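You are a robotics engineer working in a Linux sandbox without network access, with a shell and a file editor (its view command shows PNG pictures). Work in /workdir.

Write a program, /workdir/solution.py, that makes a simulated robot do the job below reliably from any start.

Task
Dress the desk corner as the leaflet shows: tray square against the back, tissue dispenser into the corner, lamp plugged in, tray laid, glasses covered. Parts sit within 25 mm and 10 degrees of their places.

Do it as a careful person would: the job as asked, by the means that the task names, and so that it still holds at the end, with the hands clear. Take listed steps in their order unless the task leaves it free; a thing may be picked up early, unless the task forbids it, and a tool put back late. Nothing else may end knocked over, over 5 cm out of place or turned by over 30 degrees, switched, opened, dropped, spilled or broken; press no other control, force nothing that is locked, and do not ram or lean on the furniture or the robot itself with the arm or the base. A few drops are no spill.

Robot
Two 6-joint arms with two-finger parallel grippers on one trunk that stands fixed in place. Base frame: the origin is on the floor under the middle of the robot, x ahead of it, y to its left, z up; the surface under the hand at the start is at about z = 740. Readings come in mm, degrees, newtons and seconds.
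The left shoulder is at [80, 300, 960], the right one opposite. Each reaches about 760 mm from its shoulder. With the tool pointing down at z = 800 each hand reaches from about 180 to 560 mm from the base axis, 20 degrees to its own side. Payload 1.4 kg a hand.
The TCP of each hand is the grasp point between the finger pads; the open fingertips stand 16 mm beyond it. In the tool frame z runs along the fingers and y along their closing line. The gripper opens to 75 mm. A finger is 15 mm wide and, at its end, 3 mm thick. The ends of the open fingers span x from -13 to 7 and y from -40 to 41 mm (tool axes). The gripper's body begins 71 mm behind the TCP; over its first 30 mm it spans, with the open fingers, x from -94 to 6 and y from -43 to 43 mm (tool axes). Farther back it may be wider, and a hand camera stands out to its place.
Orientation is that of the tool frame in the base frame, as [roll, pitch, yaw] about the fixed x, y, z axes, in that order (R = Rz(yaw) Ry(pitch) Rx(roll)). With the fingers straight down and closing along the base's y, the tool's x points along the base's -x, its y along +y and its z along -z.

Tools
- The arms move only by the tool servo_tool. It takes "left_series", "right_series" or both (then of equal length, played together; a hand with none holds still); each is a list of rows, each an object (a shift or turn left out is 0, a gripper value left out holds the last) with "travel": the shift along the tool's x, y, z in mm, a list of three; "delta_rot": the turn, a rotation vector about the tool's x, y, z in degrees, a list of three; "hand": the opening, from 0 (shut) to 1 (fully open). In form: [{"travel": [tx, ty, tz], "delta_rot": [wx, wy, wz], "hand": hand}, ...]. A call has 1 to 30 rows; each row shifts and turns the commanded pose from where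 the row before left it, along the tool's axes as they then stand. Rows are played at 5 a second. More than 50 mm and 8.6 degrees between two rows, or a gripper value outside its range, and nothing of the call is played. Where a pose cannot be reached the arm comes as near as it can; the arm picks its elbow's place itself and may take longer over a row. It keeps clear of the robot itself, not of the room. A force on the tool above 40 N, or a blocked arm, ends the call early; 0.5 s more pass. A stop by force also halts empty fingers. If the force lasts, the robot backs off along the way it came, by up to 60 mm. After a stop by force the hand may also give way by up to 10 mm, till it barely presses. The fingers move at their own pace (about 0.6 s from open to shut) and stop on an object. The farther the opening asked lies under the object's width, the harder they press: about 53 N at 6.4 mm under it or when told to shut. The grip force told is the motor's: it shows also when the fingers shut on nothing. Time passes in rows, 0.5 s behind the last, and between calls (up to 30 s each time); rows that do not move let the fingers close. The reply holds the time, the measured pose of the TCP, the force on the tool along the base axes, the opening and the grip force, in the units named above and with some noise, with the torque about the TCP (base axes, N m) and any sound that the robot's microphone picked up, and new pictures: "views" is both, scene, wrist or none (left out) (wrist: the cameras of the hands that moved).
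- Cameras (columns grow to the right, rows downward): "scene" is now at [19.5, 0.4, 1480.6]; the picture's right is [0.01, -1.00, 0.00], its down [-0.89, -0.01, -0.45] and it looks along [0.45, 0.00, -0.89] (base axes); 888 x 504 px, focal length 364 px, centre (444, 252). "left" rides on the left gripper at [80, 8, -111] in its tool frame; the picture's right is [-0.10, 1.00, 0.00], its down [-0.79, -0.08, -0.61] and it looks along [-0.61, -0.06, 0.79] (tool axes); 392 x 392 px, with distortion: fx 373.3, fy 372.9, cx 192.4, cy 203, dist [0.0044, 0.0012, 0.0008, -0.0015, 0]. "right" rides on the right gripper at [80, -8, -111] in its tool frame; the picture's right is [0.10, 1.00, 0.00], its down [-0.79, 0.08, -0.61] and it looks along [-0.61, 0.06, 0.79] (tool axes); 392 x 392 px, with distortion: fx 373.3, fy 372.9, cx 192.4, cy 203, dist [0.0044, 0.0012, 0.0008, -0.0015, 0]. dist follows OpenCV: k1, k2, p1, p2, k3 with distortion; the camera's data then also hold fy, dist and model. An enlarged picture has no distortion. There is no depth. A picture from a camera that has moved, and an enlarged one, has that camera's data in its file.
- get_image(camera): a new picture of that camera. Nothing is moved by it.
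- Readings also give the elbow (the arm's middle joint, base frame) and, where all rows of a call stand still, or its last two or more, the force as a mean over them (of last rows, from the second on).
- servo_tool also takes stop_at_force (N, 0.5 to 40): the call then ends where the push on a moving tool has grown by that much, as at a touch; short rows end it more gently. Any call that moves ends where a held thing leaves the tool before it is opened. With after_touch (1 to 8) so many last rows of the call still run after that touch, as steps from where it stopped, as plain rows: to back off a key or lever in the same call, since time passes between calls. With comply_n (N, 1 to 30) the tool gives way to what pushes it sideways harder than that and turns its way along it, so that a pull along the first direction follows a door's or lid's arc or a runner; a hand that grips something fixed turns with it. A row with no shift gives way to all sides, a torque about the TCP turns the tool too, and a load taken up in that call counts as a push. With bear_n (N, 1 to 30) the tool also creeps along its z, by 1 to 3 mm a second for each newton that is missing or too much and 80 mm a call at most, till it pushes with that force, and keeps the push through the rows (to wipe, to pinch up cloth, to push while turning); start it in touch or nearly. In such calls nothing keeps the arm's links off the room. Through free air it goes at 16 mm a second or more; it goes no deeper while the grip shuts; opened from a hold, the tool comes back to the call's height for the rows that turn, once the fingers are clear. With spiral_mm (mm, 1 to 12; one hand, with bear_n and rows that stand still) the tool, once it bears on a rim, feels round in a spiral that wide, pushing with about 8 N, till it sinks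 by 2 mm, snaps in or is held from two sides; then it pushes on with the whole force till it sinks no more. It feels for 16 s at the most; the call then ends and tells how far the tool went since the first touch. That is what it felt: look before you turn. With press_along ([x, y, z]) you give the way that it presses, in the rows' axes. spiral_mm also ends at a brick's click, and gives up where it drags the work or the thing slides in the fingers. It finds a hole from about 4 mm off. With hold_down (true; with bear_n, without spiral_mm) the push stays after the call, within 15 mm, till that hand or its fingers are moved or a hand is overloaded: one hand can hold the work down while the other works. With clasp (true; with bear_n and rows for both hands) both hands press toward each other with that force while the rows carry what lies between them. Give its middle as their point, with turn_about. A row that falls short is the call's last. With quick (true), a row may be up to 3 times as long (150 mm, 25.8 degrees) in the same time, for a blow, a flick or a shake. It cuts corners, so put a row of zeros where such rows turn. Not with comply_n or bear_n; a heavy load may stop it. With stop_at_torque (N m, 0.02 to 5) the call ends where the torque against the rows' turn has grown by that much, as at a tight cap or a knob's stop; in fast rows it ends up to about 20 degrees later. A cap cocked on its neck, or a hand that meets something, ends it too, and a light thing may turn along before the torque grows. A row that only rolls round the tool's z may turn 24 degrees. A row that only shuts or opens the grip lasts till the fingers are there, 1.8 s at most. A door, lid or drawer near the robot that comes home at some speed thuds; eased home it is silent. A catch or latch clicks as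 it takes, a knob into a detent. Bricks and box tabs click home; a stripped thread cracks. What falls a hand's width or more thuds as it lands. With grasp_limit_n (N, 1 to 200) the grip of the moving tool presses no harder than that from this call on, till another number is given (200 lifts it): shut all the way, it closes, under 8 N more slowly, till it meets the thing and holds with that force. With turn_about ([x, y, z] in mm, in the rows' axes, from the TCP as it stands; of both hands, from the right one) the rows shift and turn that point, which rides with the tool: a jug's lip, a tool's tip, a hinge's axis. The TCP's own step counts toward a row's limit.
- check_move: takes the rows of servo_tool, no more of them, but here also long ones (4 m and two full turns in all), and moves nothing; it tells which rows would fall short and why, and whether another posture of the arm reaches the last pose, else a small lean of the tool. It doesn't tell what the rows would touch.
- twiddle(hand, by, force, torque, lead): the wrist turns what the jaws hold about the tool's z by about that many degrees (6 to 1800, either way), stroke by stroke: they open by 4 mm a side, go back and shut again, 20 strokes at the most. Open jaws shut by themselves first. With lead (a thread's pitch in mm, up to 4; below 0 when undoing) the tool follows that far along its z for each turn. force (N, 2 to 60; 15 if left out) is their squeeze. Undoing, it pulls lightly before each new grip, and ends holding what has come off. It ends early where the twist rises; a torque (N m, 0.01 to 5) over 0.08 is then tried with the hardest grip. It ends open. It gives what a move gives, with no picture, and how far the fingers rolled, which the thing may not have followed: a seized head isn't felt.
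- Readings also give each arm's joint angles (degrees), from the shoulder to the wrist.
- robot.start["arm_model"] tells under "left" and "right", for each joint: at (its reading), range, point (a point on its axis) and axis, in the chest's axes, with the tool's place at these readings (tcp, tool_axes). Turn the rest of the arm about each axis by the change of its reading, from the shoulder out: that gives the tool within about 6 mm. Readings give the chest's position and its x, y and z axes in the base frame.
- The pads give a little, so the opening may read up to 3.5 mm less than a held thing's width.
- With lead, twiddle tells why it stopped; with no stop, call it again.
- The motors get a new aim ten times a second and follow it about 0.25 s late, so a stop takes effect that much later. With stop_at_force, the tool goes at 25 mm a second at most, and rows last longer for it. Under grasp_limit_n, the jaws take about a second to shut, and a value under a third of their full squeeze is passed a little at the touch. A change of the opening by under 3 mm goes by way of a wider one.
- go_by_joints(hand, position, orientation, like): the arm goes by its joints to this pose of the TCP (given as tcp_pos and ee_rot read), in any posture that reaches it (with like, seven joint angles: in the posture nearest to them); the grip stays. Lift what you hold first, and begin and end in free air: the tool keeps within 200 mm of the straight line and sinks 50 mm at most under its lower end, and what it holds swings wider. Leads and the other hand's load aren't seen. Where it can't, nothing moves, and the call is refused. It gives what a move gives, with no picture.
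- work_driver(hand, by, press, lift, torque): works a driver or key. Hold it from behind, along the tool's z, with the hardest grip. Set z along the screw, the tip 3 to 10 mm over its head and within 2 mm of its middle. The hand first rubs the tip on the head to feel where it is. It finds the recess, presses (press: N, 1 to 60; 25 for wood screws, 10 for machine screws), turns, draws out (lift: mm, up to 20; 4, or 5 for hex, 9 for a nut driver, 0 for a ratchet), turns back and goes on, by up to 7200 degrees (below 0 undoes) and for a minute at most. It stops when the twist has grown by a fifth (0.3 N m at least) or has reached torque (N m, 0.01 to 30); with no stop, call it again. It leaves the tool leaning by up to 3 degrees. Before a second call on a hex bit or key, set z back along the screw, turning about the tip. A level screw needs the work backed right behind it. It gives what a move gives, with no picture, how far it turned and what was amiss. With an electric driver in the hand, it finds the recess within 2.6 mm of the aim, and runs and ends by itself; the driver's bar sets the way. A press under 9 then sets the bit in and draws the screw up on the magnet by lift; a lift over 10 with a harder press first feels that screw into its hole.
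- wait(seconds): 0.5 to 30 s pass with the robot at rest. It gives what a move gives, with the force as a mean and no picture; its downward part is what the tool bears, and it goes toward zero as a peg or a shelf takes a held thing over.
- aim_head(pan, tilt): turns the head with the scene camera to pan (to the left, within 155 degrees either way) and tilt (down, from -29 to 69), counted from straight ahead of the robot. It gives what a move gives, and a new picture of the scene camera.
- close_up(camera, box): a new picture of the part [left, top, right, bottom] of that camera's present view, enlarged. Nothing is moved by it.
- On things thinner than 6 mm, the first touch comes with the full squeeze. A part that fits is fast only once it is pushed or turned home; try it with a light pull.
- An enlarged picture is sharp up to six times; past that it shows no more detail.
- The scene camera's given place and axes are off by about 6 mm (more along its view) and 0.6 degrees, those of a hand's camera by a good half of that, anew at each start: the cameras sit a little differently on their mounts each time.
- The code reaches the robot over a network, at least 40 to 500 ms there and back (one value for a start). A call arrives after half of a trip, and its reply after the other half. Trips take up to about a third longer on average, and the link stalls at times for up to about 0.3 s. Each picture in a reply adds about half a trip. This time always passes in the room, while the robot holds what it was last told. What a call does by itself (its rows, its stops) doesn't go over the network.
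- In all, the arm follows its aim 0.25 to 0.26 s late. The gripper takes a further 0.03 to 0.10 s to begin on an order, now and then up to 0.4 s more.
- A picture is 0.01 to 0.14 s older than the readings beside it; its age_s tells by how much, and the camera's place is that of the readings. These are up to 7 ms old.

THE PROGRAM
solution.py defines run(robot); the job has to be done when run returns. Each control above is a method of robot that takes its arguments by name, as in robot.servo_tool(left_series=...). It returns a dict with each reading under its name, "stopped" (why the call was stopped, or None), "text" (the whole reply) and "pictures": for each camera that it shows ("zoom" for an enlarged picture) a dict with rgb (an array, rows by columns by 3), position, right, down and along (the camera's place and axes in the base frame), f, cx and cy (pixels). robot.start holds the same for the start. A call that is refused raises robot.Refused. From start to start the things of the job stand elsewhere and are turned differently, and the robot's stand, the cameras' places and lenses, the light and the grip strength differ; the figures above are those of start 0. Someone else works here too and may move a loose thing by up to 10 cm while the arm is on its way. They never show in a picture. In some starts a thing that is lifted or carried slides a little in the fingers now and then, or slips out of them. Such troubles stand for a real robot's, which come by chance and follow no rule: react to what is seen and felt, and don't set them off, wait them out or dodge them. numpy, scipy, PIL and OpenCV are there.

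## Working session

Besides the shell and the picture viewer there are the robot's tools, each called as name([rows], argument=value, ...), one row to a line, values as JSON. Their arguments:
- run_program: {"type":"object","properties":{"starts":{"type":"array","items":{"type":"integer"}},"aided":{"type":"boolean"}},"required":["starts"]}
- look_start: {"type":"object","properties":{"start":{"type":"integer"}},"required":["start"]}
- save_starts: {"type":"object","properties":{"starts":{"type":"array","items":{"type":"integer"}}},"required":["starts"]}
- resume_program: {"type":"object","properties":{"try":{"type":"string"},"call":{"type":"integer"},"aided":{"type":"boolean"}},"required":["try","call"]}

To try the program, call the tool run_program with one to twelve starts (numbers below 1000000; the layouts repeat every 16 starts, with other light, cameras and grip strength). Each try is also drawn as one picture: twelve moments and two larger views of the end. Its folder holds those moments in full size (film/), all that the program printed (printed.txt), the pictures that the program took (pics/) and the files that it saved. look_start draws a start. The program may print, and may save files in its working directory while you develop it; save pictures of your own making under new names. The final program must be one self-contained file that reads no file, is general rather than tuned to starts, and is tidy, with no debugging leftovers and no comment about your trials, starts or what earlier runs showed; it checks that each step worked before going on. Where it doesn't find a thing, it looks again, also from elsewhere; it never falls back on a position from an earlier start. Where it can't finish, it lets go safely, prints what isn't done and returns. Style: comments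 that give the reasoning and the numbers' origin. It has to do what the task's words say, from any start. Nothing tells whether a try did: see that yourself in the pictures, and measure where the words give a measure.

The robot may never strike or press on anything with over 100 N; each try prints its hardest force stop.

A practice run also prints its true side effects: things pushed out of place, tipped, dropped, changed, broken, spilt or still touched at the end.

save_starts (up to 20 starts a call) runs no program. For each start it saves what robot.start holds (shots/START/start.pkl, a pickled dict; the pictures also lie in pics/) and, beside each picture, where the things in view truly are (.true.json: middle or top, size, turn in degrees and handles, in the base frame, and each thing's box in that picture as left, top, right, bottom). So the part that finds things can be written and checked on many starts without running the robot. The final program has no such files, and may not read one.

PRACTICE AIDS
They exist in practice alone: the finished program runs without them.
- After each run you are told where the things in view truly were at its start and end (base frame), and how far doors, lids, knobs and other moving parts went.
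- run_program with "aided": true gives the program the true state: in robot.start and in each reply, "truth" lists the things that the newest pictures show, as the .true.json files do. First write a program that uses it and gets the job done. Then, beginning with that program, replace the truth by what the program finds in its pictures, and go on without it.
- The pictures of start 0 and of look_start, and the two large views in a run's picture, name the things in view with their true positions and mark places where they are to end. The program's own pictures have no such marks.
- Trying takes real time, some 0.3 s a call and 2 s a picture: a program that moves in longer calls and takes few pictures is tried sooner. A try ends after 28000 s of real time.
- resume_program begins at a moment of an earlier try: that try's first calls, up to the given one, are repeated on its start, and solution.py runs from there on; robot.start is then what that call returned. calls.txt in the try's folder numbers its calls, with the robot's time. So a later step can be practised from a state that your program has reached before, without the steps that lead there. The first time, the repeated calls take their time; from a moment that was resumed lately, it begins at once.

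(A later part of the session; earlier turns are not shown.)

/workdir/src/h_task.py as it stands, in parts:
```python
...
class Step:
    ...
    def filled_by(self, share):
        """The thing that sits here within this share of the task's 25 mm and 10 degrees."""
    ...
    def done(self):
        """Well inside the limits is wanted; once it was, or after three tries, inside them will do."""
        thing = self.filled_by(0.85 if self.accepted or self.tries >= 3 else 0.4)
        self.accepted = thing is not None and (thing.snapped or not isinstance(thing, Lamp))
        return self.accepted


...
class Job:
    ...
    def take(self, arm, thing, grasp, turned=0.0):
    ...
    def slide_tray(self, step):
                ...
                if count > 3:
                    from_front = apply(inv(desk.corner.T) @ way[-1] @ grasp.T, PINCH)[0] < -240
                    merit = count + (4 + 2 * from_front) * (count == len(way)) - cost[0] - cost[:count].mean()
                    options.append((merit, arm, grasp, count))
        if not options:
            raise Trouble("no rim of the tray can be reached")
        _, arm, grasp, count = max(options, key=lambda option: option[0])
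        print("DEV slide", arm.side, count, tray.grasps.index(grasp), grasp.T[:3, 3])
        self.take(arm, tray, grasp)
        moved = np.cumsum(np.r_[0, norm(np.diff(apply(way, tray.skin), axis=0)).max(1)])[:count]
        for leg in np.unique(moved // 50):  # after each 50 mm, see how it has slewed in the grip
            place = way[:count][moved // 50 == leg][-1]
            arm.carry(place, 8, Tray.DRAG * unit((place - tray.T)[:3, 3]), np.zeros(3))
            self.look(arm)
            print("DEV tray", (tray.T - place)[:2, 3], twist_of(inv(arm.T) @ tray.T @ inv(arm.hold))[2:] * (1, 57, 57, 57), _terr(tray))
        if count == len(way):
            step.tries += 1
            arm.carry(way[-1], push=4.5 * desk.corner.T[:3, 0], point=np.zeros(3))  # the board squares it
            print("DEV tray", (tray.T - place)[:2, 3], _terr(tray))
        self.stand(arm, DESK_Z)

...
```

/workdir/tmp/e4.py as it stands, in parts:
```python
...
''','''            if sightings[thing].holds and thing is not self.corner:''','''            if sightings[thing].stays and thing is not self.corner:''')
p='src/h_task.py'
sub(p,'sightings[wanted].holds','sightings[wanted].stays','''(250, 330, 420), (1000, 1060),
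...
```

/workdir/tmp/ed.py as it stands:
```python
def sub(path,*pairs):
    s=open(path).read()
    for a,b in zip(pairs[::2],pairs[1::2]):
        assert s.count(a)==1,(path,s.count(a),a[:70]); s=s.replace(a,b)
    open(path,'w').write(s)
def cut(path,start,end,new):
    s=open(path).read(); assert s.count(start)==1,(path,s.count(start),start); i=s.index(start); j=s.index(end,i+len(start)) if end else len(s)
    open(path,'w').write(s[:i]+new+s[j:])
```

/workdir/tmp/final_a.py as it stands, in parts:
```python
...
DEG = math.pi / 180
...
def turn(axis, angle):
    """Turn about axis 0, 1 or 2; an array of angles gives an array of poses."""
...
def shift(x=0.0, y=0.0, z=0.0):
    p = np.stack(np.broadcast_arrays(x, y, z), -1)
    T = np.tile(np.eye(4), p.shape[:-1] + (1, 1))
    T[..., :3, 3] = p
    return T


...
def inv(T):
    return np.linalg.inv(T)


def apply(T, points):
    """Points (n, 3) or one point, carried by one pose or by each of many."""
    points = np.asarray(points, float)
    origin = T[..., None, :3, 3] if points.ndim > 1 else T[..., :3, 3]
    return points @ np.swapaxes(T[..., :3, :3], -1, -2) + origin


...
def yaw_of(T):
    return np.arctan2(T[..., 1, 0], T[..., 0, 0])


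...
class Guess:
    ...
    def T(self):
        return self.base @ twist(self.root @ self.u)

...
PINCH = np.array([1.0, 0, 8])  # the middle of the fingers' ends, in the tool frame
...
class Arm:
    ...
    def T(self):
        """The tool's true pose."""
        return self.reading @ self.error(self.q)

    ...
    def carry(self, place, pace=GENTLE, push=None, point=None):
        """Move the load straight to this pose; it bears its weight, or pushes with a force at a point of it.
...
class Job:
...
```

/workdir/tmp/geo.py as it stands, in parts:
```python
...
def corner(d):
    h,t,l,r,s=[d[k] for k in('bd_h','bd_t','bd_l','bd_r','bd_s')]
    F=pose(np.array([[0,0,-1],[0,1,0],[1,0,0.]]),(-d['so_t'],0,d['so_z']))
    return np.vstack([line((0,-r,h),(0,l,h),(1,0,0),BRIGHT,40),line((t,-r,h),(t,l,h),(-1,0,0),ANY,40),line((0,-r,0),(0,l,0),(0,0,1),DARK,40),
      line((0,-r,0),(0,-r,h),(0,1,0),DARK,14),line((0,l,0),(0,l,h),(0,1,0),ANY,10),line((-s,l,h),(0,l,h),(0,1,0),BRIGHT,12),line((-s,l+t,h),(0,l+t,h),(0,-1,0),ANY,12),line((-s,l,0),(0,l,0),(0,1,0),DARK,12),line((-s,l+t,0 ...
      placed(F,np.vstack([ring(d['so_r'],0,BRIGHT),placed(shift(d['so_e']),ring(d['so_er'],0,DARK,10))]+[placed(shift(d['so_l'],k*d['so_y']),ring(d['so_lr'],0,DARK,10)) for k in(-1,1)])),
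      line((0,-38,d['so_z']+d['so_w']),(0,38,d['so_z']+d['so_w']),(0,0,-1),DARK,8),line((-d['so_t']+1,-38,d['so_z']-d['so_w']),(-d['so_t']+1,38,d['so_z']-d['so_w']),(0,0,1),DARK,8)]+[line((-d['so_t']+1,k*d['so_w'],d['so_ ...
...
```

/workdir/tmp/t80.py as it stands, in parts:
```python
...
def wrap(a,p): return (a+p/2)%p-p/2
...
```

```bash
cd /workdir; cat tmp/build.py; for r in 057_start100 056_start89 055_start73; do echo $r; grep -A14 "DEV slide" runs/$r/dev.txt | cut -c1-220 | head -44; done
```

```text
import sys,glob
s=''.join(open(f).read() for f in sorted(glob.glob('/workdir/src/[a-z]_*.py')))
if not sys.argv[1:]: s=''.join(l for l in s.splitlines(True) if 'DEV' not in l)
for f in sys.argv[1:]: s+='\n'+open(f).read()
compile(s,'solution.py','exec')
open('/workdir/solution.py','w').write(s)
057_start100
#76 DEV slide left 31 63 [ -0.7 159.5  24.5]
#79 g019 l [313. 318. 850.] d [ 0.6  0.7 -0.1] [ 0.   0.1 -0.1] n41 sh0.80 u0.8 tra:0.9/0.8/0.2(2,-1,-0,1d)
#81 g020 l [337. 320. 806.] d [0. 0. 0.] [-0.  0.  0.] n20 sh0.85 u0.8 tra:0.9/0.9/0.2(2,-1,-0,1d)
#86 DEV took tray 13.4 [-0.  -1.3 -0.1]
#88 g021 l [358. 343. 764.] d [ 0.2 -0.1  0. ] [-0.   0.1  0. ]  *tra:0.5/0.9/0.2X(7,-0,0,0d)
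#88 DEV tray [4.7 1.1] [-0.3 -0.9 -0.2  0.2] (7,-0,0,0d)
#90 g022 l [372. 344. 763.] d [-0.1 -0.   0. ] [-0.  0.  0.]  *tra:0.7/1.0/0.1(6,-1,-0,0d)
#90 DEV tray [-2.6 -3. ] [-1.1 -1.3  0.7  0.3] (6,-1,-0,0d)
#91 DEV tray [10.9 -3.4] (15,0,0,3d)
#95 g023 l [325. 340. 850.] d [-0.1 -0.1  0.9] [-0.3  0.1  0.1] n50 sh0.74 u1.5 des:1.0/0.9/0.1 tra:0.9/0.4/0.2X(15,1,0,3d) tis:0.2/1.0/0.0(-1,-1,0,0d)
#102 s024 tra(7,-2,-0,-0d) tis(-0,-1,0,0d) bot(-0,-3,1) bot(0,-3,1) lam(-0,-2,-0,-0d tilt90) cov(1,-2,1) cov(0,-3,1) rem- tum(1,-2,-0) tum(1,-2,0)
#102 DEV move left tissue dispenser 3.9 [396.2 524.5 740. ] True 8
#106 g025 l [242. 510. 900.] d [-0.3 -0.4  0.2] [ 0.1 -0.1  0. ] n72 sh0.81 u0.6 tra:0.9/0.1/0.2X(7,-2,-0,-0d) tis:1.0/1.0/0.5(-1,-2,0,0d)
#108 g026 l [259. 506. 851.] d [-0.3 -0.1  0.1] [-0.  0.  0.] n70 sh0.74 u0.4 tis:1.0/1.0/0.4(-1,-1,0,0d)
#112 DEV took tissue dispenser 28.7 [-0.4  0.6  0.5]
056_start89
#83 DEV slide left 24 14 [129.  -46.   24.5]
#87 g017 l [321. 189. 859.] d [0.2 0.5 0.1] [-0.1  0.   0.1] n22 sh0.86 u0.7 tra:1.0/0.9/0.2(1,0,-0,-0d)
#89 g018 l [339. 191. 812.] d [-0. -0. -0.] [-0.  0.  0.] n18 sh0.97 u0.4 tra:1.0/1.0/0.2(1,0,-0,-0d)
#92 DEV took tray 12.2 [-0.1 -0.1 -0.7]
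#94 g019 l [328. 197. 764.] d [0.1 0.  0. ] [ 0. -0. -0.]  *tra:0.9/1.0/0.1X(-0,-0,-0,-1d)
#94 DEV tray [-6.7 -0.3] [ 0.3 -0.4 -1.  -0. ] (-0,-0,-0,-1d)
#96 g020 l [287. 214. 764.] d [0.1 0.1 0. ] [-0. -0. -0.]  *tra:0.9/1.0/0.1X(2,-0,-0,0d)
#96 DEV tray [-9.4  0.4] [ 0.4  0.1 -0.8  0. ] (2,-0,-0,0d)
#98 g021 l [263. 223. 765.] d [0. 0. 0.] [0. 0. 0.]  *tra:1.0/0.9/0.1X(3,0,0,-0d)
#98 DEV tray [ 3.3 -0.4] [ 1.1 -0.9  0.9  0. ] (3,0,0,-0d)
#100 g022 l [234. 216. 766.] d [ 0. -0.  0.] [0. 0. 0.]  *tra:1.0/0.8/0.1X(2,-1,-0,0d)
#100 DEV tray [-3.1 -0.8] [ 1.8 -0.2  0.4  0. ] (2,-1,-0,0d)
#102 g023 l [236. 194. 766.] d [ 0.1 -0.1  0. ] [ 0.  0. -0.]  *tra:1.0/0.9/0.1X(2,-1,-0,0d)
#102 DEV tray [15.8 -6.4] [ 2.6 -3.6  0.7  0. ] (2,-1,-0,0d)
#104 g024 l [221. 186. 767.] d [-0.  0.  0.] [-0. -0.  0.]  *tra:0.9/0.8/0.1X(1,-2,0,-1d)
--
#118 DEV slide left 31 21 [129.  -45.7  24.5]
#122 g029 l [242. 201. 852.] d [ 0.3 -0.3  0.3] [ 0.   0.1 -0.1] n28 sh0.96 u0.7 tra:1.0/1.0/0.3(1,0,-0,0d)
#124 g030 l [240. 176. 808.] d [ 0.  -0.4 -0.1] [ 0. -0. -0.] n26 sh0.96 u0.5 tra:1.0/1.0/0.3(1,0,-0,0d)
#128 DEV took tray 12.2 [ 0.2 -0.6 -0.4]
#130 g031 l [250. 130. 766.] d [-0.1 -0.   0. ] [ 0. -0. -0.]  *tra:0.9/1.0/0.1(2,-1,0,-0d)
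#130 DEV tray [ 7.  -6.2] [ 1.4  2.   1.1 -0.5] (2,-1,0,-0d)
#132 g032 l [251. 133. 765.] d [ 0.   0.1 -0. ] [-0.  0.  0.]  *tra:0.7/0.9/0.0(3,1,0,0d)
#132 DEV tray [ 1.4 -2.1] [ 0.7  0.3  0.1 -0.1] (3,1,0,0d)
#133 DEV tray [ 2.  -2.9] (3,0,0,0d)
#137 g033 l [252. 183. 850.] d [ 0.  -0.5  0.1] [0.  0.1 0.1] n58 sh0.70 u0.8 tra:1.0/1.0/0.3(3,0,0,0d) cov:1.0/0.6/0.2X(1,-1,1)
#144 s034 tra(4,0,-0,-0d) tis(1,-0,0,0d) bot(0,-0,1) bot(0,0,0) lam(-0,1,-0,-0d tilt90) cov(1,-1,1) cov(1,-0,0) rem(1,1,1,-0d) tum(1,0,-0) tum(-0,0,-0)
#144 DEV move left tissue dispenser 3.7 [396.5 426.2 739.9] True 4
#147 g035 l [323. 658. 884.] d [-0.4 -0.7 -0.2] [ 0. -0.  0.] n68 sh1.00 u0.6 tis:0.9/1.0/0.6(0,-0,-0,0d)
#149 g036 l [347. 676. 845.] d [-0.1  0.1 -0.1] [-0.  -0.1 -0. ] n61 sh1.00 u0.2 tis:0.9/1.0/0.6(0,-0,-0,0d)
#154 DEV took tissue dispenser 28.8 [ 1.5 -0.4  1. ]
055_start73
#84 DEV slide left 24 14 [129.  -46.   24.5]
#88 g017 l [321. 189. 857.] d [0.1 0.8 0.3] [-0.1  0.   0. ] n22 sh0.78 u0.9 tra:1.0/0.8/0.2(1,-0,-0,-0d)
#90 g018 l [339. 191. 810.] d [0. 0. 0.] [-0.  0. -0.] n18 sh0.90 u0.6 tra:1.0/0.9/0.2(1,-0,-0,-0d)
#95 DEV took tray 12.2 [-0.8 -0.2  0.2]
#97 g019 l [325. 198. 765.] d [ 0. -0.  0.] [ 0. -0. -0.]  *tra:1.0/0.8/0.1X(2,-1,0,0d)
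#97 DEV tray [-5.4  0.7] [ 0.  -0.3 -1.  -0. ] (2,-1,0,0d)
#99 g020 l [284. 214. 764.] d [0.1 0.  0. ] [ 0. -0. -0.]  *tra:1.0/0.9/0.1X(4,-0,0,1d)
#99 DEV tray [-10.6   1.5] [-0.3  0.5 -1.1  0. ] (4,-0,0,1d)
#101 g021 l [261. 222. 765.] d [-0.  0.  0.] [ 0.  0. -0.]  *tra:1.0/1.0/0.1X(3,-0,-0,0d)
#101 DEV tray [ 2.2 -0.9] [ 0.2 -0.7  0.6  0. ] (3,-0,-0,0d)
#103 g022 l [236. 216. 766.] d [0. 0. 0.] [ 0. -0.  0.]  *tra:1.0/1.0/0.1X(2,-1,-0,-1d)
#103 DEV tray [0.9 0.1] [ 0.9 -0.4  0.7  0. ] (2,-1,-0,-1d)
#105 g023 l [234. 193. 767.] d [ 0.5  0.5 -0.2] [-0.1  0.1  0. ]  *tra:1.0/0.9/0.1X(3,-2,0,-0d)
#105 DEV tray [17.  -4.7] [ 2.3 -3.6  0.8  0. ] (3,-2,0,-0d)
#107 g024 l [218. 185. 767.] d [ 0.  0. -0.] [-0. -0. -0.]  *tra:1.0/0.9/0.0(0,-2,-0,-1d)
--
#121 DEV slide left 31 21 [129.  -45.7  24.5]
#125 g029 l [241. 199. 852.] d [-0.  -0.2  0.1] [-0.   0.2 -0.1] n43 sh0.72 u0.7 tra:0.9/1.0/0.3(0,0,-0,-0d) cov:0.8/0.3/0.2X(0,-0,1)
#127 g030 l [239. 174. 809.] d [-0.1 -0.5 -0.2] [-0.  -0.  -0.1] n26 sh0.96 u0.7 tra:1.0/1.0/0.2(0,0,-0,-0d)
#130 DEV took tray 12.2 [-0.3  0.6 -0.5]
#132 g031 l [250. 132. 765.] d [0.  0.1 0. ] [-0.  0.  0.]  *tra:0.9/0.9/0.1(2,-0,0,-0d)
#132 DEV tray [ 4.4 -4.3] [ 0.7  1.3  0.7 -0.3] (2,-0,0,-0d)
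#134 g032 l [250. 134. 765.] d [ 0.1 -0.2 -0. ] [-0. -0.  0.]  *tra:0.7/0.9/0.1(2,1,0,-0d)
#134 DEV tray [ 0.9 -1.7] [ 1.   0.5  0.2 -0.1] (2,1,0,-0d)
#135 DEV tray [ 2.2 -3.4] (2,-0,0,0d)
#139 g033 l [251. 182. 852.] d [ 0.  -0.3 -0.2] [0.1 0.  0.2] n81 sh0.52 u1.1 tra:0.9/1.0/0.3(3,-0,0,0d) cov:0.8/0.4/0.4X(1,-1,1) cov:0.8/0.0/0.2X(0,-0,1)
#146 s034 tra(4,-0,-0,0d) tis(0,-0,0,0d) bot(-0,-1,1) bot(0,-0,1) lam(0,0,-0,-1d tilt90) cov(1,-1,1) cov(0,-0,1) rem(1,1,0,-0d) tum(-0,0,-0) tum(0,0,-0)
#146 DEV move left tissue dispenser 3.7 [396.4 426.  739.9] True 4
#149 g035 l [323. 660. 884.] d [-0.5  0.7 -0.1] [-0.1 -0.1  0. ] n66 sh1.00 u0.9 tis:0.9/1.0/0.6(0,-1,0,0d)
#151 g036 l [348. 678. 843.] d [-0.3 -0.4 -0.2] [0.  0.  0.1] n62 sh0.05 u0.2 tis:-0.0/0.0/0.5X(75,-43,0,0d)
#151 seek 1 0.2s
```

```bash
cd /workdir; cp -r src tmp/src_bak_058; cat > tmp/x9.py <<'E'
_wo=Job.work_on
def _work_on(self,step):
    if step is not self.steps[0]:
        self.finished=True; return
    return _wo(self,step)
Job.work_on=_work_on
E
python3 tmp/build.py tmp/dev.py tmp/x9.py
```

```text
(no output)
```

run_program(starts=[2009], aided=true)

```text
start 2009: the program ran to its end; ended at 364 s after 153 calls; force stops 0; side effects: none; picture: runs/059_start2009/film.png
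truly, at the start (base frame, mm): guest tray middle [328.0, 58.0, 749.0], turned 8.0 degrees; tissue dispenser middle [312.0, 349.0, 769.0], turned 38.0 degrees; mini water bottle middle [283.0, -262.0, 808.0], turned -1.0 degrees; small tumbler middle [365.0, -261.0, 781.0], turned 97.0 degrees; glass cover middle [300.0, -172.0, 748.0], turned -126.0 degrees; mini water bottle middle [408.0, -149.0, 808.0], turned 120.0 degrees; small tumbler middle [257.0, -397.0, 781.0], turned -66.0 degrees; glass cover middle [210.0, -306.0, 748.0], turned -177.0 degrees; television handset middle [431.0, 547.0, 749.0], turned 102.0 degrees; plug-in lamp middle [242.0, 578.0, 771.0], turned -108.0 degrees
truly, at the end (base frame, mm): guest tray middle [376.0, 86.0, 749.0], turned 90.0 degrees; tissue dispenser middle [376.0, 700.0, 769.0], turned 38.0 degrees; mini water bottle middle [283.0, -262.0, 808.0], turned -1.0 degrees; small tumbler middle [365.0, -261.0, 781.0], turned 97.0 degrees; glass cover middle [300.0, -172.0, 748.0], turned -126.0 degrees; mini water bottle middle [408.0, -149.0, 808.0], turned 120.0 degrees; small tumbler middle [257.0, -397.0, 781.0], turned -66.0 degrees; glass cover middle [210.0, -306.0, 748.0], turned -177.0 degrees; television handset middle [431.0, 547.0, 749.0], turned 102.0 degrees; plug-in lamp middle [242.0, 578.0, 771.0], turned -108.0 degrees
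Not done: the tissue dispenser, the lamp, the left bottle, the right bottle, the remote, the left tumbler, the right tumbler, the left cover, the right cover
calls 153 cpu 33
```

```bash
cd /workdir; grep -A60 "DEV slide" runs/059_start2009/dev.txt | cut -c1-200; diff <(head -125 runs/058_start2009/calls.txt) <(head -125 runs/059_start2009/calls.txt) | head -20
```

```text
#92 DEV slide left 24 14 [129.  -46.   24.5]
#96 g019 l [323. 189. 858.] d [ 0.1  0.5 -0. ] [-0.1 -0.   0.1] n23 sh0.80 u0.6 tra:1.0/0.8/0.2(1,-0,-0,-0d)
#98 g020 l [340. 190. 811.] d [-0.1  0.2  0.2] [-0.   0.1  0. ] n19 sh1.00 u0.6 tra:1.0/1.0/0.2(1,-0,-0,-0d)
#102 DEV took tray 12.3 [-0.6 -0.2 -0.7]
#104 g021 l [326. 198. 764.] d [0. 0. 0.] [0. 0. 0.]  *tra:1.0/1.0/0.1X(0,-0,-0,-0d)
#104 DEV tray [-7.   0.3] [-0.  -0.2 -1.1 -0. ] (0,-0,-0,-0d)
#106 g022 l [285. 215. 764.] d [0.9 0.8 0.3] [ 0.  -0.1 -0.2]  *tra:1.0/1.0/0.1X(2,0,0,0d)
#106 DEV tray [-9.1  2. ] [ 0.1  0.1 -0.8  0. ] (2,0,0,0d)
#108 g023 l [261. 222. 764.] d [ 0.1  0.1 -0. ] [ 0.  0. -0.]  *tra:0.9/0.9/0.1X(4,0,0,0d)
#108 DEV tray [ 2.7 -0.3] [ 0.5 -0.7  0.7  0. ] (4,0,0,0d)
#110 g024 l [235. 213. 765.] d [ 0. -0.  0.] [-0. -0.  0.]  *tra:0.8/0.9/0.1X(3,-1,0,-0d)
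#110 DEV tray [-1.  -1.8] [ 1.1 -0.4  0.6  0. ] (3,-1,0,-0d)
#112 g025 l [235. 193. 766.] d [0.1 0.1 0.1] [ 0.  0. -0.]  *tra:0.9/1.0/0.1X(2,-1,-0,-0d)
#112 DEV tray [16.5 -5.2] [ 1.9 -3.5  0.8  0. ] (2,-1,-0,-0d)
#114 g026 l [219. 185. 766.] d [0. 0. 0.] [-0.  0.  0.]  *tra:0.9/0.9/0.1X(1,-2,-0,-0d)
#114 DEV tray [ 0.3 -5. ] [ 2.4 -1.5  0.2  0. ] (1,-2,-0,-0d)
#116 g027 l [234. 157. 767.] d [0. 0. 0.] [-0.  0.  0.]  *tra:0.9/0.9/0.1X(1,-2,-0,-0d)
#116 DEV tray [16.6 -4.5] [ 3.1 -3.4 -0.2 -0. ] (1,-2,-0,-0d)
#118 g028 l [239. 145. 767.] d [ 0.1 -0.  -0. ] [-0.  0.  0.]  *tra:0.9/0.9/0.1X(1,-3,-0,-0d)
#118 DEV tray [11.1  0. ] [ 3.2 -2.6  0.5  0. ] (1,-3,-0,-0d)
#122 g029 l [240. 157. 835.] d [0. 0. 0.] [-0.  0. -0.] n20 sh1.00 u0.3 tra:1.0/1.0/0.2(1,-3,0,-0d)
#128 s030 tra(0,0,-0,0d) tis(0,-0,-0,0d) bot(-0,-1,0) bot(0,-0,1) lam(1,-1,-0,-0d tilt90) cov(1,-1,1) cov(0,-0,1) rem(1,1,0,-0d) tum(-0,0,-0) tum(0,0,-0)
#128 DEV slide left 31 10 [129.   -2.3  24.2]
#132 g031 l [237. 170. 841.] d [ 0.  -1.1  0.4] [ 0.4  0.1 -0.1] n131 sh0.54 u1.6 tra:0.9/1.0/0.3(0,0,-0,0d) bot:1.0/1.0/0.1(-0,-1,0) cov:0.6/0.2/0.9X(0,-0,1) tum:0.1/0.5/0.1X(-0,0,-0)
#134 g032 l [235. 140. 803.] d [-0.  -0.1  0. ] [ 0. -0. -0.] n104 sh0.42 u0.5 tra:0.9/1.0/0.3(0,0,-0,0d) cov:0.6/0.2/0.9X(0,-0,1)
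#139 DEV took tray 12.5 [-1.3  1.2  0.6]
#141 g033 l [250.  90. 764.] d [ 0.2 -0.4  0.2] [-0.3  0.5  0.3] n44 sh0.61 u2.7 *tra:0.9/1.0/0.2(2,-1,0,-0d) cov:-0.1/0.5/0.4X(0,-0,1)
#141 DEV tray [ 0.9 -4.7] [ 0.2  1.3  0.2 -0.6] (2,-1,0,-0d)
#142 DEV tray [ 2.  -5.3] (3,-1,-1,-0d)
#146 g034 l [251. 153. 842.] d [ 0.1 -0.3 -0.3] [ 0.2 -0.1 -0.1] n209 sh0.60 u1.0 tra:1.0/1.0/0.3(3,-1,0,-0d) bot:0.1/0.9/0.1(-0,-1,0) bot:0.0/0.9/0.2(0,-0,1) cov:0.9/0.4/0.2X(1,-1,1) cov:0.7/0.3/1.0X
#153 s035 tra(4,-0,-0,0d) tis(0,-0,-0,0d) bot(-0,-1,0) bot(0,-0,1) lam(1,-1,-0,-0d tilt90) cov(1,-1,1) cov(0,-0,1) rem(1,1,0,-0d) tum(-0,0,-0) tum(0,0,-0)
#153 Not done: the tissue dispenser, the lamp, the left bottle, the right bottle, the remote, the left tumbler, the right tumbler, the left cover, the right cover
#153 calls 153 cpu 33
2c2
< 2 4.2 s go_by_joints
---
> 2 4.1 s go_by_joints
6c6
< 6 8.2 s servo_tool
---
> 6 8.3 s servo_tool
13,125c13,125
< 13 19.3 s servo_tool
< 14 20.8 s servo_tool
< 15 21.7 s servo_tool
< 16 23.0 s servo_tool
< 17 23.9 s servo_tool
< 18 25.4 s servo_tool
< 19 26.7 s aim_head
< 20 27.0 s close_up
< 21 27.4 s close_up
< 22 27.7 s close_up
< 23 28.1 s close_up
```

```bash
cd /workdir; cat > tmp/p.py <<'E'
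from ed import *
sub('src/h_task.py',
'''        """Well inside the limits is wanted; once it was, or after three tries, inside them will do."""
        thing = self.filled_by(0.85 if self.accepted or self.tries >= 3 else 0.4)
        self.accepted = thing is not None and (thing.snapped or not isinstance(thing, Lamp))
        return self.accepted
''',
'''        """Well inside the limits is wanted; once it was, or after several tries, inside them will do."""
        lenient = self.accepted or self.tries >= 3 or self.rounds >= 7
        thing = self.filled_by(0.85 if lenient else 0.4)
        if isinstance(thing, Tray) and not lenient:  # its gap to the board hardly shows, so it must have been pushed
            self.accepted = self.tries > 0 and abs(wrap(yaw_of(inv(self.home) @ thing.T), thing.period)) < DEG
        else:
            self.accepted = thing is not None and (thing.snapped or not isinstance(thing, Lamp))
        return self.accepted
''',
'''        self.take(arm, tray, grasp)
        moved =''',
'''        self.take(arm, tray, grasp)
        # The grip is too narrow to turn the tray against the board, so the back corner away from the hand,
        # 140 mm from the middle, is brought in first; a plain push then closes the gap on the hand's side.
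        home, ahead = way[-1].copy(), desk.corner.T[:3, 0]
        askew = 2 * DEG * apply(inv(desk.corner.T) @ home @ grasp.T, PINCH)[1] / 160
        way[-1] = shift(*-140 * abs(askew) * ahead) @ home @ turn(2, askew)
        moved =''',
'''            arm.carry(way[-1], push=4.5 * desk.corner.T[:3, 0], point=np.zeros(3))  # the board squares it
''',
'''            arm.carry(home, push=4.5 * ahead, point=np.zeros(3))
''')
E
PYTHONPATH=tmp python3 tmp/p.py; python3 tmp/build.py tmp/dev.py tmp/x9.py; sed -n '/def slide_tray/,/the whole/p' src/h_task.py
```

```text
    def slide_tray(self, step):
        desk, tray = self.desk, self.desk.tray
        way, blockers = plan_slide(desk)
        if blockers:
            return self.move_aside(blockers[0], [Tray.bulk.at(T) for T in way])
        options = []
        for arm in self.arms:
            costs = grasp_costs(arm, tray, tray.grasps, way, desk.solids(tray))[0]
            for grasp, cost in zip(tray.grasps, costs.T):
                count = np.r_[cost, np.inf].argmax()  # how far along the way this grasp can follow
                if count > 3:
                    from_front = apply(inv(desk.corner.T) @ way[-1] @ grasp.T, PINCH)[0] < -240
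                    merit = count + (4 + 2 * from_front) * (count == len(way)) - cost[0] - cost[:count].mean()
                    options.append((merit, arm, grasp, count))
        if not options:
            raise Trouble("no rim of the tray can be reached")
        _, arm, grasp, count = max(options, key=lambda option: option[0])
        print("DEV slide", arm.side, count, tray.grasps.index(grasp), grasp.T[:3, 3])
        self.take(arm, tray, grasp)
        # The grip is too narrow to turn the tray against the board, so the back corner away from the hand,
        # 140 mm from the middle, is brought in first; a plain push then closes the gap on the hand's side.
        home, ahead = way[-1].copy(), desk.corner.T[:3, 0]
        askew = 2 * DEG * apply(inv(desk.corner.T) @ home @ grasp.T, PINCH)[1] / 160
        way[-1] = shift(*-140 * abs(askew) * ahead) @ home @ turn(2, askew)
        moved = np.cumsum(np.r_[0, norm(np.diff(apply(way, tray.skin), axis=0)).max(1)])[:count]
        for leg in np.unique(moved // 50):  # after each 50 mm, see how it has slewed in the grip
            place = way[:count][moved // 50 == leg][-1]
            arm.carry(place, 8, Tray.DRAG * unit((place - tray.T)[:3, 3]), np.zeros(3))
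            self.look(arm)
            print("DEV tray", (tray.T - place)[:2, 3], twist_of(inv(arm.T) @ tray.T @ inv(arm.hold))[2:] * (1, 57, 57, 57), _terr(tray))
        if count == len(way):
            step.tries += 1
            arm.carry(home, push=4.5 * ahead, point=np.zeros(3))
            print("DEV tray", (tray.T - place)[:2, 3], _terr(tray))
        self.stand(arm, DESK_Z)

    # -- the whole ------------------------------------------------------------
```

run_program(starts=[2004,2020,2036,2009,2025,2011,2002,2013,2005,2007], aided=true)

```text
start 2004: the program ran to its end; ended at 294 s after 123 calls; force stops 0; side effects: none; picture: runs/060_start2004/film.png
truly, at the start (base frame, mm): guest tray middle [369.0, 161.0, 749.0], turned -88.0 degrees; tissue dispenser middle [274.0, 507.0, 769.0], turned 172.0 degrees; mini water bottle middle [308.0, -186.0, 808.0], turned 62.0 degrees; small tumbler middle [509.0, -61.0, 781.0], turned -14.0 degrees; glass cover middle [241.0, -72.0, 748.0], turned -87.0 degrees; mini water bottle middle [503.0, -201.0, 808.0], turned -132.0 degrees; small tumbler middle [409.0, -125.0, 781.0], turned -47.0 degrees; glass cover middle [209.0, -188.0, 748.0], turned -4.0 degrees; plug-in lamp middle [350.0, 695.0, 771.0], turned -88.0 degrees; leaflet middle [691.0, -192.0, 873.0], turned -93.0 degrees
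truly, at the end (base frame, mm): guest tray middle [376.0, 190.0, 749.0], turned -90.0 degrees; tissue dispenser middle [274.0, 507.0, 769.0], turned 172.0 degrees; mini water bottle middle [308.0, -186.0, 808.0], turned 62.0 degrees; small tumbler middle [509.0, -61.0, 781.0], turned -14.0 degrees; glass cover middle [241.0, -72.0, 748.0], turned -87.0 degrees; mini water bottle middle [503.0, -201.0, 808.0], turned -132.0 degrees; small tumbler middle [409.0, -125.0, 781.0], turned -47.0 degrees; glass cover middle [209.0, -188.0, 748.0], turned -4.0 degrees; plug-in lamp middle [350.0, 695.0, 771.0], turned -88.0 degrees
Not done: the tissue dispenser, the lamp, the left bottle, the right bottle, the remote, the left tumbler, the right tumbler, the left cover, the right cover
calls 123 cpu 24

start 2020: the program ran to its end; ended at 261 s after 109 calls; force stops 0; side effects: none; picture: runs/060_start2020/film.png
truly, at the start (base frame, mm): guest tray middle [369.0, 161.0, 749.0], turned -88.0 degrees; tissue dispenser middle [274.0, 507.0, 769.0], turned 172.0 degrees; mini water bottle middle [308.0, -186.0, 808.0], turned 62.0 degrees; small tumbler middle [509.0, -61.0, 781.0], turned -14.0 degrees; glass cover middle [241.0, -72.0, 748.0], turned -87.0 degrees; mini water bottle middle [503.0, -201.0, 808.0], turned -132.0 degrees; small tumbler middle [409.0, -125.0, 781.0], turned -47.0 degrees; glass cover middle [209.0, -188.0, 748.0], turned -4.0 degrees; plug-in lamp middle [350.0, 695.0, 771.0], turned -88.0 degrees; leaflet middle [691.0, -192.0, 873.0], turned -93.0 degrees
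truly, at the end (base frame, mm): guest tray middle [376.0, 193.0, 749.0], turned -90.0 degrees; tissue dispenser middle [274.0, 507.0, 769.0], turned 172.0 degrees; mini water bottle middle [308.0, -186.0, 808.0], turned 62.0 degrees; small tumbler middle [509.0, -61.0, 781.0], turned -14.0 degrees; glass cover middle [241.0, -72.0, 748.0], turned -87.0 degrees; mini water bottle middle [503.0, -201.0, 808.0], turned -132.0 degrees; small tumbler middle [409.0, -125.0, 781.0], turned -47.0 degrees; glass cover middle [209.0, -188.0, 748.0], turned -4.0 degrees; plug-in lamp middle [350.0, 695.0, 771.0], turned -88.0 degrees
the tray was not caught
Not done: the tissue dispenser, the lamp, the left bottle, the right bottle, the remote, the left tumbler, the right tumbler, the left cover, the right cover
calls 109 cpu 24

start 2036: the program ran to its end; ended at 242 s after 98 calls; force stops 0; side effects: none; picture: runs/060_start2036/film.png
truly, at the start (base frame, mm): guest tray middle [369.0, 161.0, 749.0], turned -88.0 degrees; tissue dispenser middle [274.0, 507.0, 769.0], turned 172.0 degrees; mini water bottle middle [308.0, -186.0, 808.0], turned 62.0 degrees; small tumbler middle [509.0, -61.0, 781.0], turned -14.0 degrees; glass cover middle [241.0, -72.0, 748.0], turned -87.0 degrees; mini water bottle middle [503.0, -201.0, 808.0], turned -132.0 degrees; small tumbler middle [409.0, -125.0, 781.0], turned -47.0 degrees; glass cover middle [209.0, -188.0, 748.0], turned -4.0 degrees; plug-in lamp middle [350.0, 695.0, 771.0], turned -88.0 degrees; leaflet middle [691.0, -192.0, 873.0], turned -93.0 degrees
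truly, at the end (base frame, mm): guest tray middle [376.0, 186.0, 749.0], turned -90.0 degrees; tissue dispenser middle [274.0, 507.0, 769.0], turned 172.0 degrees; mini water bottle middle [308.0, -186.0, 808.0], turned 62.0 degrees; small tumbler middle [509.0, -61.0, 781.0], turned -14.0 degrees; glass cover middle [241.0, -72.0, 748.0], turned -87.0 degrees; mini water bottle middle [503.0, -201.0, 808.0], turned -132.0 degrees; small tumbler middle [409.0, -125.0, 781.0], turned -47.0 degrees; glass cover middle [209.0, -188.0, 748.0], turned -4.0 degrees; plug-in lamp middle [350.0, 695.0, 771.0], turned -88.0 degrees
Not done: the tissue dispenser, the lamp, the left bottle, the right bottle, the remote, the left tumbler, the right tumbler, the left cover, the right cover
calls 98 cpu 22

start 2009: the program ran to its end; ended at 334 s after 145 calls; force stops 0; side effects: none; picture: runs/060_start2009/film.png
truly, at the start (base frame, mm): guest tray middle [328.0, 58.0, 749.0], turned 8.0 degrees; tissue dispenser middle [312.0, 349.0, 769.0], turned 38.0 degrees; mini water bottle middle [283.0, -262.0, 808.0], turned -1.0 degrees; small tumbler middle [365.0, -261.0, 781.0], turned 97.0 degrees; glass cover middle [300.0, -172.0, 748.0], turned -126.0 degrees; mini water bottle middle [408.0, -149.0, 808.0], turned 120.0 degrees; small tumbler middle [257.0, -397.0, 781.0], turned -66.0 degrees; glass cover middle [210.0, -306.0, 748.0], turned -177.0 degrees; television handset middle [431.0, 547.0, 749.0], turned 102.0 degrees; plug-in lamp middle [242.0, 578.0, 771.0], turned -108.0 degrees
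truly, at the end (base frame, mm): guest tray middle [376.0, 87.0, 749.0], turned 90.0 degrees; tissue dispenser middle [376.0, 699.0, 769.0], turned 38.0 degrees; mini water bottle middle [283.0, -262.0, 808.0], turned -1.0 degrees; small tumbler middle [365.0, -261.0, 781.0], turned 97.0 degrees; glass cover middle [300.0, -172.0, 748.0], turned -126.0 degrees; mini water bottle middle [408.0, -149.0, 808.0], turned 120.0 degrees; small tumbler middle [257.0, -397.0, 781.0], turned -66.0 degrees; glass cover middle [210.0, -306.0, 748.0], turned -177.0 degrees; television handset middle [431.0, 547.0, 749.0], turned 102.0 degrees; plug-in lamp middle [242.0, 578.0, 771.0], turned -108.0 degrees
Not done: the tissue dispenser, the lamp, the left bottle, the right bottle, the remote, the left tumbler, the right tumbler, the left cover, the right cover
calls 145 cpu 27

start 2025: the program ran to its end; ended at 362 s after 165 calls; force stops 0; side effects: none; picture: runs/060_start2025/film.png
truly, at the start (base frame, mm): guest tray middle [328.0, 58.0, 749.0], turned 8.0 degrees; tissue dispenser middle [312.0, 349.0, 769.0], turned 38.0 degrees; mini water bottle middle [283.0, -262.0, 808.0], turned -1.0 degrees; small tumbler middle [365.0, -261.0, 781.0], turned 97.0 degrees; glass cover middle [300.0, -172.0, 748.0], turned -126.0 degrees; mini water bottle middle [408.0, -149.0, 808.0], turned 120.0 degrees; small tumbler middle [257.0, -397.0, 781.0], turned -66.0 degrees; glass cover middle [210.0, -306.0, 748.0], turned -177.0 degrees; television handset middle [431.0, 547.0, 749.0], turned 102.0 degrees; plug-in lamp middle [242.0, 578.0, 771.0], turned -108.0 degrees
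truly, at the end (base frame, mm): guest tray middle [376.0, 88.0, 749.0], turned 90.0 degrees; tissue dispenser middle [378.0, 702.0, 769.0], turned 38.0 degrees; mini water bottle middle [283.0, -262.0, 808.0], turned -1.0 degrees; small tumbler middle [365.0, -261.0, 781.0], turned 97.0 degrees; glass cover middle [300.0, -172.0, 748.0], turned -126.0 degrees; mini water bottle middle [408.0, -149.0, 808.0], turned 120.0 degrees; small tumbler middle [257.0, -397.0, 781.0], turned -66.0 degrees; glass cover middle [210.0, -306.0, 748.0], turned -177.0 degrees; television handset middle [431.0, 547.0, 749.0], turned 102.0 degrees; plug-in lamp middle [242.0, 578.0, 771.0], turned -108.0 degrees
the fingers met something on the way to the tissue dispenser
Not done: the tissue dispenser, the lamp, the left bottle, the right bottle, the remote, the left tumbler, the right tumbler, the left cover, the right cover
calls 165 cpu 25

start 2011: the program ran to its end; ended at 133 s after 71 calls; force stops 0; side effects: none; picture: runs/060_start2011/film.png
truly, at the start (base frame, mm): guest tray middle [327.0, -9.0, 749.0], turned -97.0 degrees; tissue dispenser middle [384.0, 288.0, 769.0], turned 151.0 degrees; mini water bottle middle [451.0, -437.0, 808.0], turned 155.0 degrees; small tumbler middle [349.0, -280.0, 781.0], turned 135.0 degrees; glass cover middle [222.0, -265.0, 748.0], turned 8.0 degrees; mini water bottle middle [581.0, -150.0, 808.0], turned 110.0 degrees; small tumbler middle [355.0, -446.0, 781.0], turned -109.0 degrees; glass cover middle [259.0, -374.0, 748.0], turned 153.0 degrees; television handset middle [463.0, 493.0, 749.0], turned 76.0 degrees; plug-in lamp middle [219.0, 463.0, 771.0], turned -116.0 degrees
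truly, at the end (base frame, mm): guest tray middle [376.0, -15.0, 749.0], turned -90.0 degrees; tissue dispenser middle [384.0, 288.0, 769.0], turned 151.0 degrees; mini water bottle middle [451.0, -437.0, 808.0], turned 155.0 degrees; small tumbler middle [349.0, -280.0, 781.0], turned 135.0 degrees; glass cover middle [222.0, -265.0, 748.0], turned 8.0 degrees; mini water bottle middle [581.0, -150.0, 808.0], turned 110.0 degrees; small tumbler middle [355.0, -446.0, 781.0], turned -109.0 degrees; glass cover middle [259.0, -374.0, 748.0], turned 153.0 degrees; television handset middle [463.0, 493.0, 749.0], turned 76.0 degrees; plug-in lamp middle [219.0, 463.0, 771.0], turned -116.0 degrees
Not done: the tissue dispenser, the lamp, the left bottle, the right bottle, the remote, the left tumbler, the right tumbler, the left cover, the right cover
calls 71 cpu 12

start 2002: the program ran to its end; ended at 140 s after 73 calls; force stops 0; side effects: none; picture: runs/060_start2002/film.png
truly, at the start (base frame, mm): guest tray middle [475.0, -83.0, 749.0], turned -90.0 degrees; tissue dispenser middle [414.0, 236.0, 769.0], turned -4.0 degrees; mini water bottle middle [505.0, -331.0, 808.0], turned -167.0 degrees; small tumbler middle [605.0, -335.0, 781.0], turned 15.0 degrees; glass cover middle [341.0, -356.0, 748.0], turned -116.0 degrees; mini water bottle middle [527.0, -410.0, 808.0], turned 176.0 degrees; small tumbler middle [416.0, -456.0, 781.0], turned 76.0 degrees; glass cover middle [321.0, -480.0, 748.0], turned -172.0 degrees; television handset middle [421.0, 514.0, 749.0], turned -59.0 degrees; plug-in lamp middle [421.0, 354.0, 771.0], turned -92.0 degrees
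truly, at the end (base frame, mm): guest tray middle [477.0, -63.0, 749.0], turned -90.0 degrees; tissue dispenser middle [414.0, 236.0, 769.0], turned -4.0 degrees; mini water bottle middle [505.0, -331.0, 808.0], turned -167.0 degrees; small tumbler middle [605.0, -335.0, 781.0], turned 15.0 degrees; glass cover middle [341.0, -356.0, 748.0], turned -116.0 degrees; mini water bottle middle [527.0, -410.0, 808.0], turned 176.0 degrees; small tumbler middle [416.0, -456.0, 781.0], turned 76.0 degrees; glass cover middle [321.0, -480.0, 748.0], turned -172.0 degrees; television handset middle [421.0, 514.0, 749.0], turned -59.0 degrees; plug-in lamp middle [421.0, 354.0, 771.0], turned -92.0 degrees
Not done: the tissue dispenser, the lamp, the left bottle, the right bottle, the remote, the left tumbler, the right tumbler, the left cover, the right cover
calls 73 cpu 12

start 2013: the program ran to its end; ended at 163 s after 71 calls; force stops 0; side effects: none; picture: runs/060_start2013/film.png
truly, at the start (base frame, mm): guest tray middle [327.0, 69.0, 749.0], turned -95.0 degrees; tissue dispenser middle [368.0, 365.0, 769.0], turned -12.0 degrees; mini water bottle middle [426.0, -165.0, 808.0], turned -67.0 degrees; small tumbler middle [291.0, -353.0, 781.0], turned 57.0 degrees; glass cover middle [253.0, -173.0, 748.0], turned 26.0 degrees; mini water bottle middle [393.0, -256.0, 808.0], turned 119.0 degrees; small tumbler middle [486.0, -249.0, 781.0], turned -92.0 degrees; glass cover middle [225.0, -264.0, 748.0], turned -90.0 degrees; television handset middle [577.0, 601.0, 749.0], turned -169.0 degrees; plug-in lamp middle [355.0, 612.0, 771.0], turned -89.0 degrees; leaflet middle [692.0, -260.0, 873.0], turned -82.0 degrees
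truly, at the end (base frame, mm): guest tray middle [376.0, 86.0, 749.0], turned -90.0 degrees; tissue dispenser middle [368.0, 365.0, 769.0], turned -12.0 degrees; mini water bottle middle [426.0, -165.0, 808.0], turned -67.0 degrees; small tumbler middle [291.0, -353.0, 781.0], turned 57.0 degrees; glass cover middle [253.0, -173.0, 748.0], turned 26.0 degrees; mini water bottle middle [393.0, -256.0, 808.0], turned 119.0 degrees; small tumbler middle [486.0, -249.0, 781.0], turned -92.0 degrees; glass cover middle [225.0, -264.0, 748.0], turned -90.0 degrees; television handset middle [577.0, 601.0, 749.0], turned -169.0 degrees; plug-in lamp middle [355.0, 612.0, 771.0], turned -89.0 degrees
Not done: the tissue dispenser, the lamp, the left bottle, the right bottle, the remote, the left tumbler, the right tumbler, the left cover, the right cover
calls 71 cpu 12

start 2005: the program ran to its end; ended at 222 s after 108 calls; force stops 0; side effects: none; picture: runs/060_start2005/film.png
truly, at the start (base frame, mm): guest tray middle [388.0, -51.0, 749.0], turned -3.0 degrees; tissue dispenser middle [415.0, 240.0, 769.0], turned 168.0 degrees; mini water bottle middle [425.0, -257.0, 808.0], turned 17.0 degrees; small tumbler middle [353.0, -365.0, 781.0], turned -23.0 degrees; glass cover middle [305.0, -270.0, 748.0], turned -161.0 degrees; mini water bottle middle [535.0, -365.0, 808.0], turned -100.0 degrees; small tumbler middle [537.0, -462.0, 781.0], turned 3.0 degrees; glass cover middle [262.0, -389.0, 748.0], turned 87.0 degrees; television handset middle [490.0, 545.0, 749.0], turned -117.0 degrees; plug-in lamp middle [352.0, 396.0, 771.0], turned -67.0 degrees
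truly, at the end (base frame, mm): guest tray middle [426.0, -9.0, 749.0], turned -90.0 degrees; tissue dispenser middle [415.0, 240.0, 769.0], turned 168.0 degrees; mini water bottle middle [425.0, -257.0, 808.0], turned 17.0 degrees; small tumbler middle [353.0, -365.0, 781.0], turned -23.0 degrees; glass cover middle [305.0, -270.0, 748.0], turned -161.0 degrees; mini water bottle middle [535.0, -365.0, 808.0], turned -100.0 degrees; small tumbler middle [537.0, -462.0, 781.0], turned 3.0 degrees; glass cover middle [262.0, -389.0, 748.0], turned 87.0 degrees; television handset middle [490.0, 545.0, 749.0], turned -117.0 degrees; plug-in lamp middle [352.0, 396.0, 771.0], turned -67.0 degrees
Not done: the tissue dispenser, the lamp, the left bottle, the right bottle, the remote, the left tumbler, the right tumbler, the left cover, the right cover
calls 108 cpu 17

start 2007: the program ran to its end; ended at 135 s after 72 calls; force stops 0; side effects: none; picture: runs/060_start2007/film.png
truly, at the start (base frame, mm): guest tray middle [461.0, -4.0, 749.0], turned -86.0 degrees; tissue dispenser middle [410.0, 266.0, 769.0], turned -6.0 degrees; mini water bottle middle [422.0, -263.0, 808.0], turned -46.0 degrees; small tumbler middle [572.0, -278.0, 781.0], turned -147.0 degrees; glass cover middle [320.0, -305.0, 748.0], turned -116.0 degrees; mini water bottle middle [450.0, -479.0, 808.0], turned -89.0 degrees; small tumbler middle [464.0, -402.0, 781.0], turned -76.0 degrees; glass cover middle [315.0, -436.0, 748.0], turned 176.0 degrees; television handset middle [456.0, 549.0, 749.0], turned -76.0 degrees; plug-in lamp middle [337.0, 451.0, 771.0], turned -90.0 degrees
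truly, at the end (base frame, mm): guest tray middle [476.0, -10.0, 749.0], turned -90.0 degrees; tissue dispenser middle [410.0, 266.0, 769.0], turned -6.0 degrees; mini water bottle middle [422.0, -263.0, 808.0], turned -46.0 degrees; small tumbler middle [572.0, -278.0, 781.0], turned -147.0 degrees; glass cover middle [320.0, -305.0, 748.0], turned -116.0 degrees; mini water bottle middle [450.0, -479.0, 808.0], turned -89.0 degrees; small tumbler middle [464.0, -402.0, 781.0], turned -76.0 degrees; glass cover middle [315.0, -436.0, 748.0], turned 176.0 degrees; television handset middle [456.0, 549.0, 749.0], turned -76.0 degrees; plug-in lamp middle [337.0, 451.0, 771.0], turned -90.0 degrees
Not done: the tissue dispenser, the lamp, the left bottle, the right bottle, the remote, the left tumbler, the right tumbler, the left cover, the right cover
calls 72 cpu 11
```

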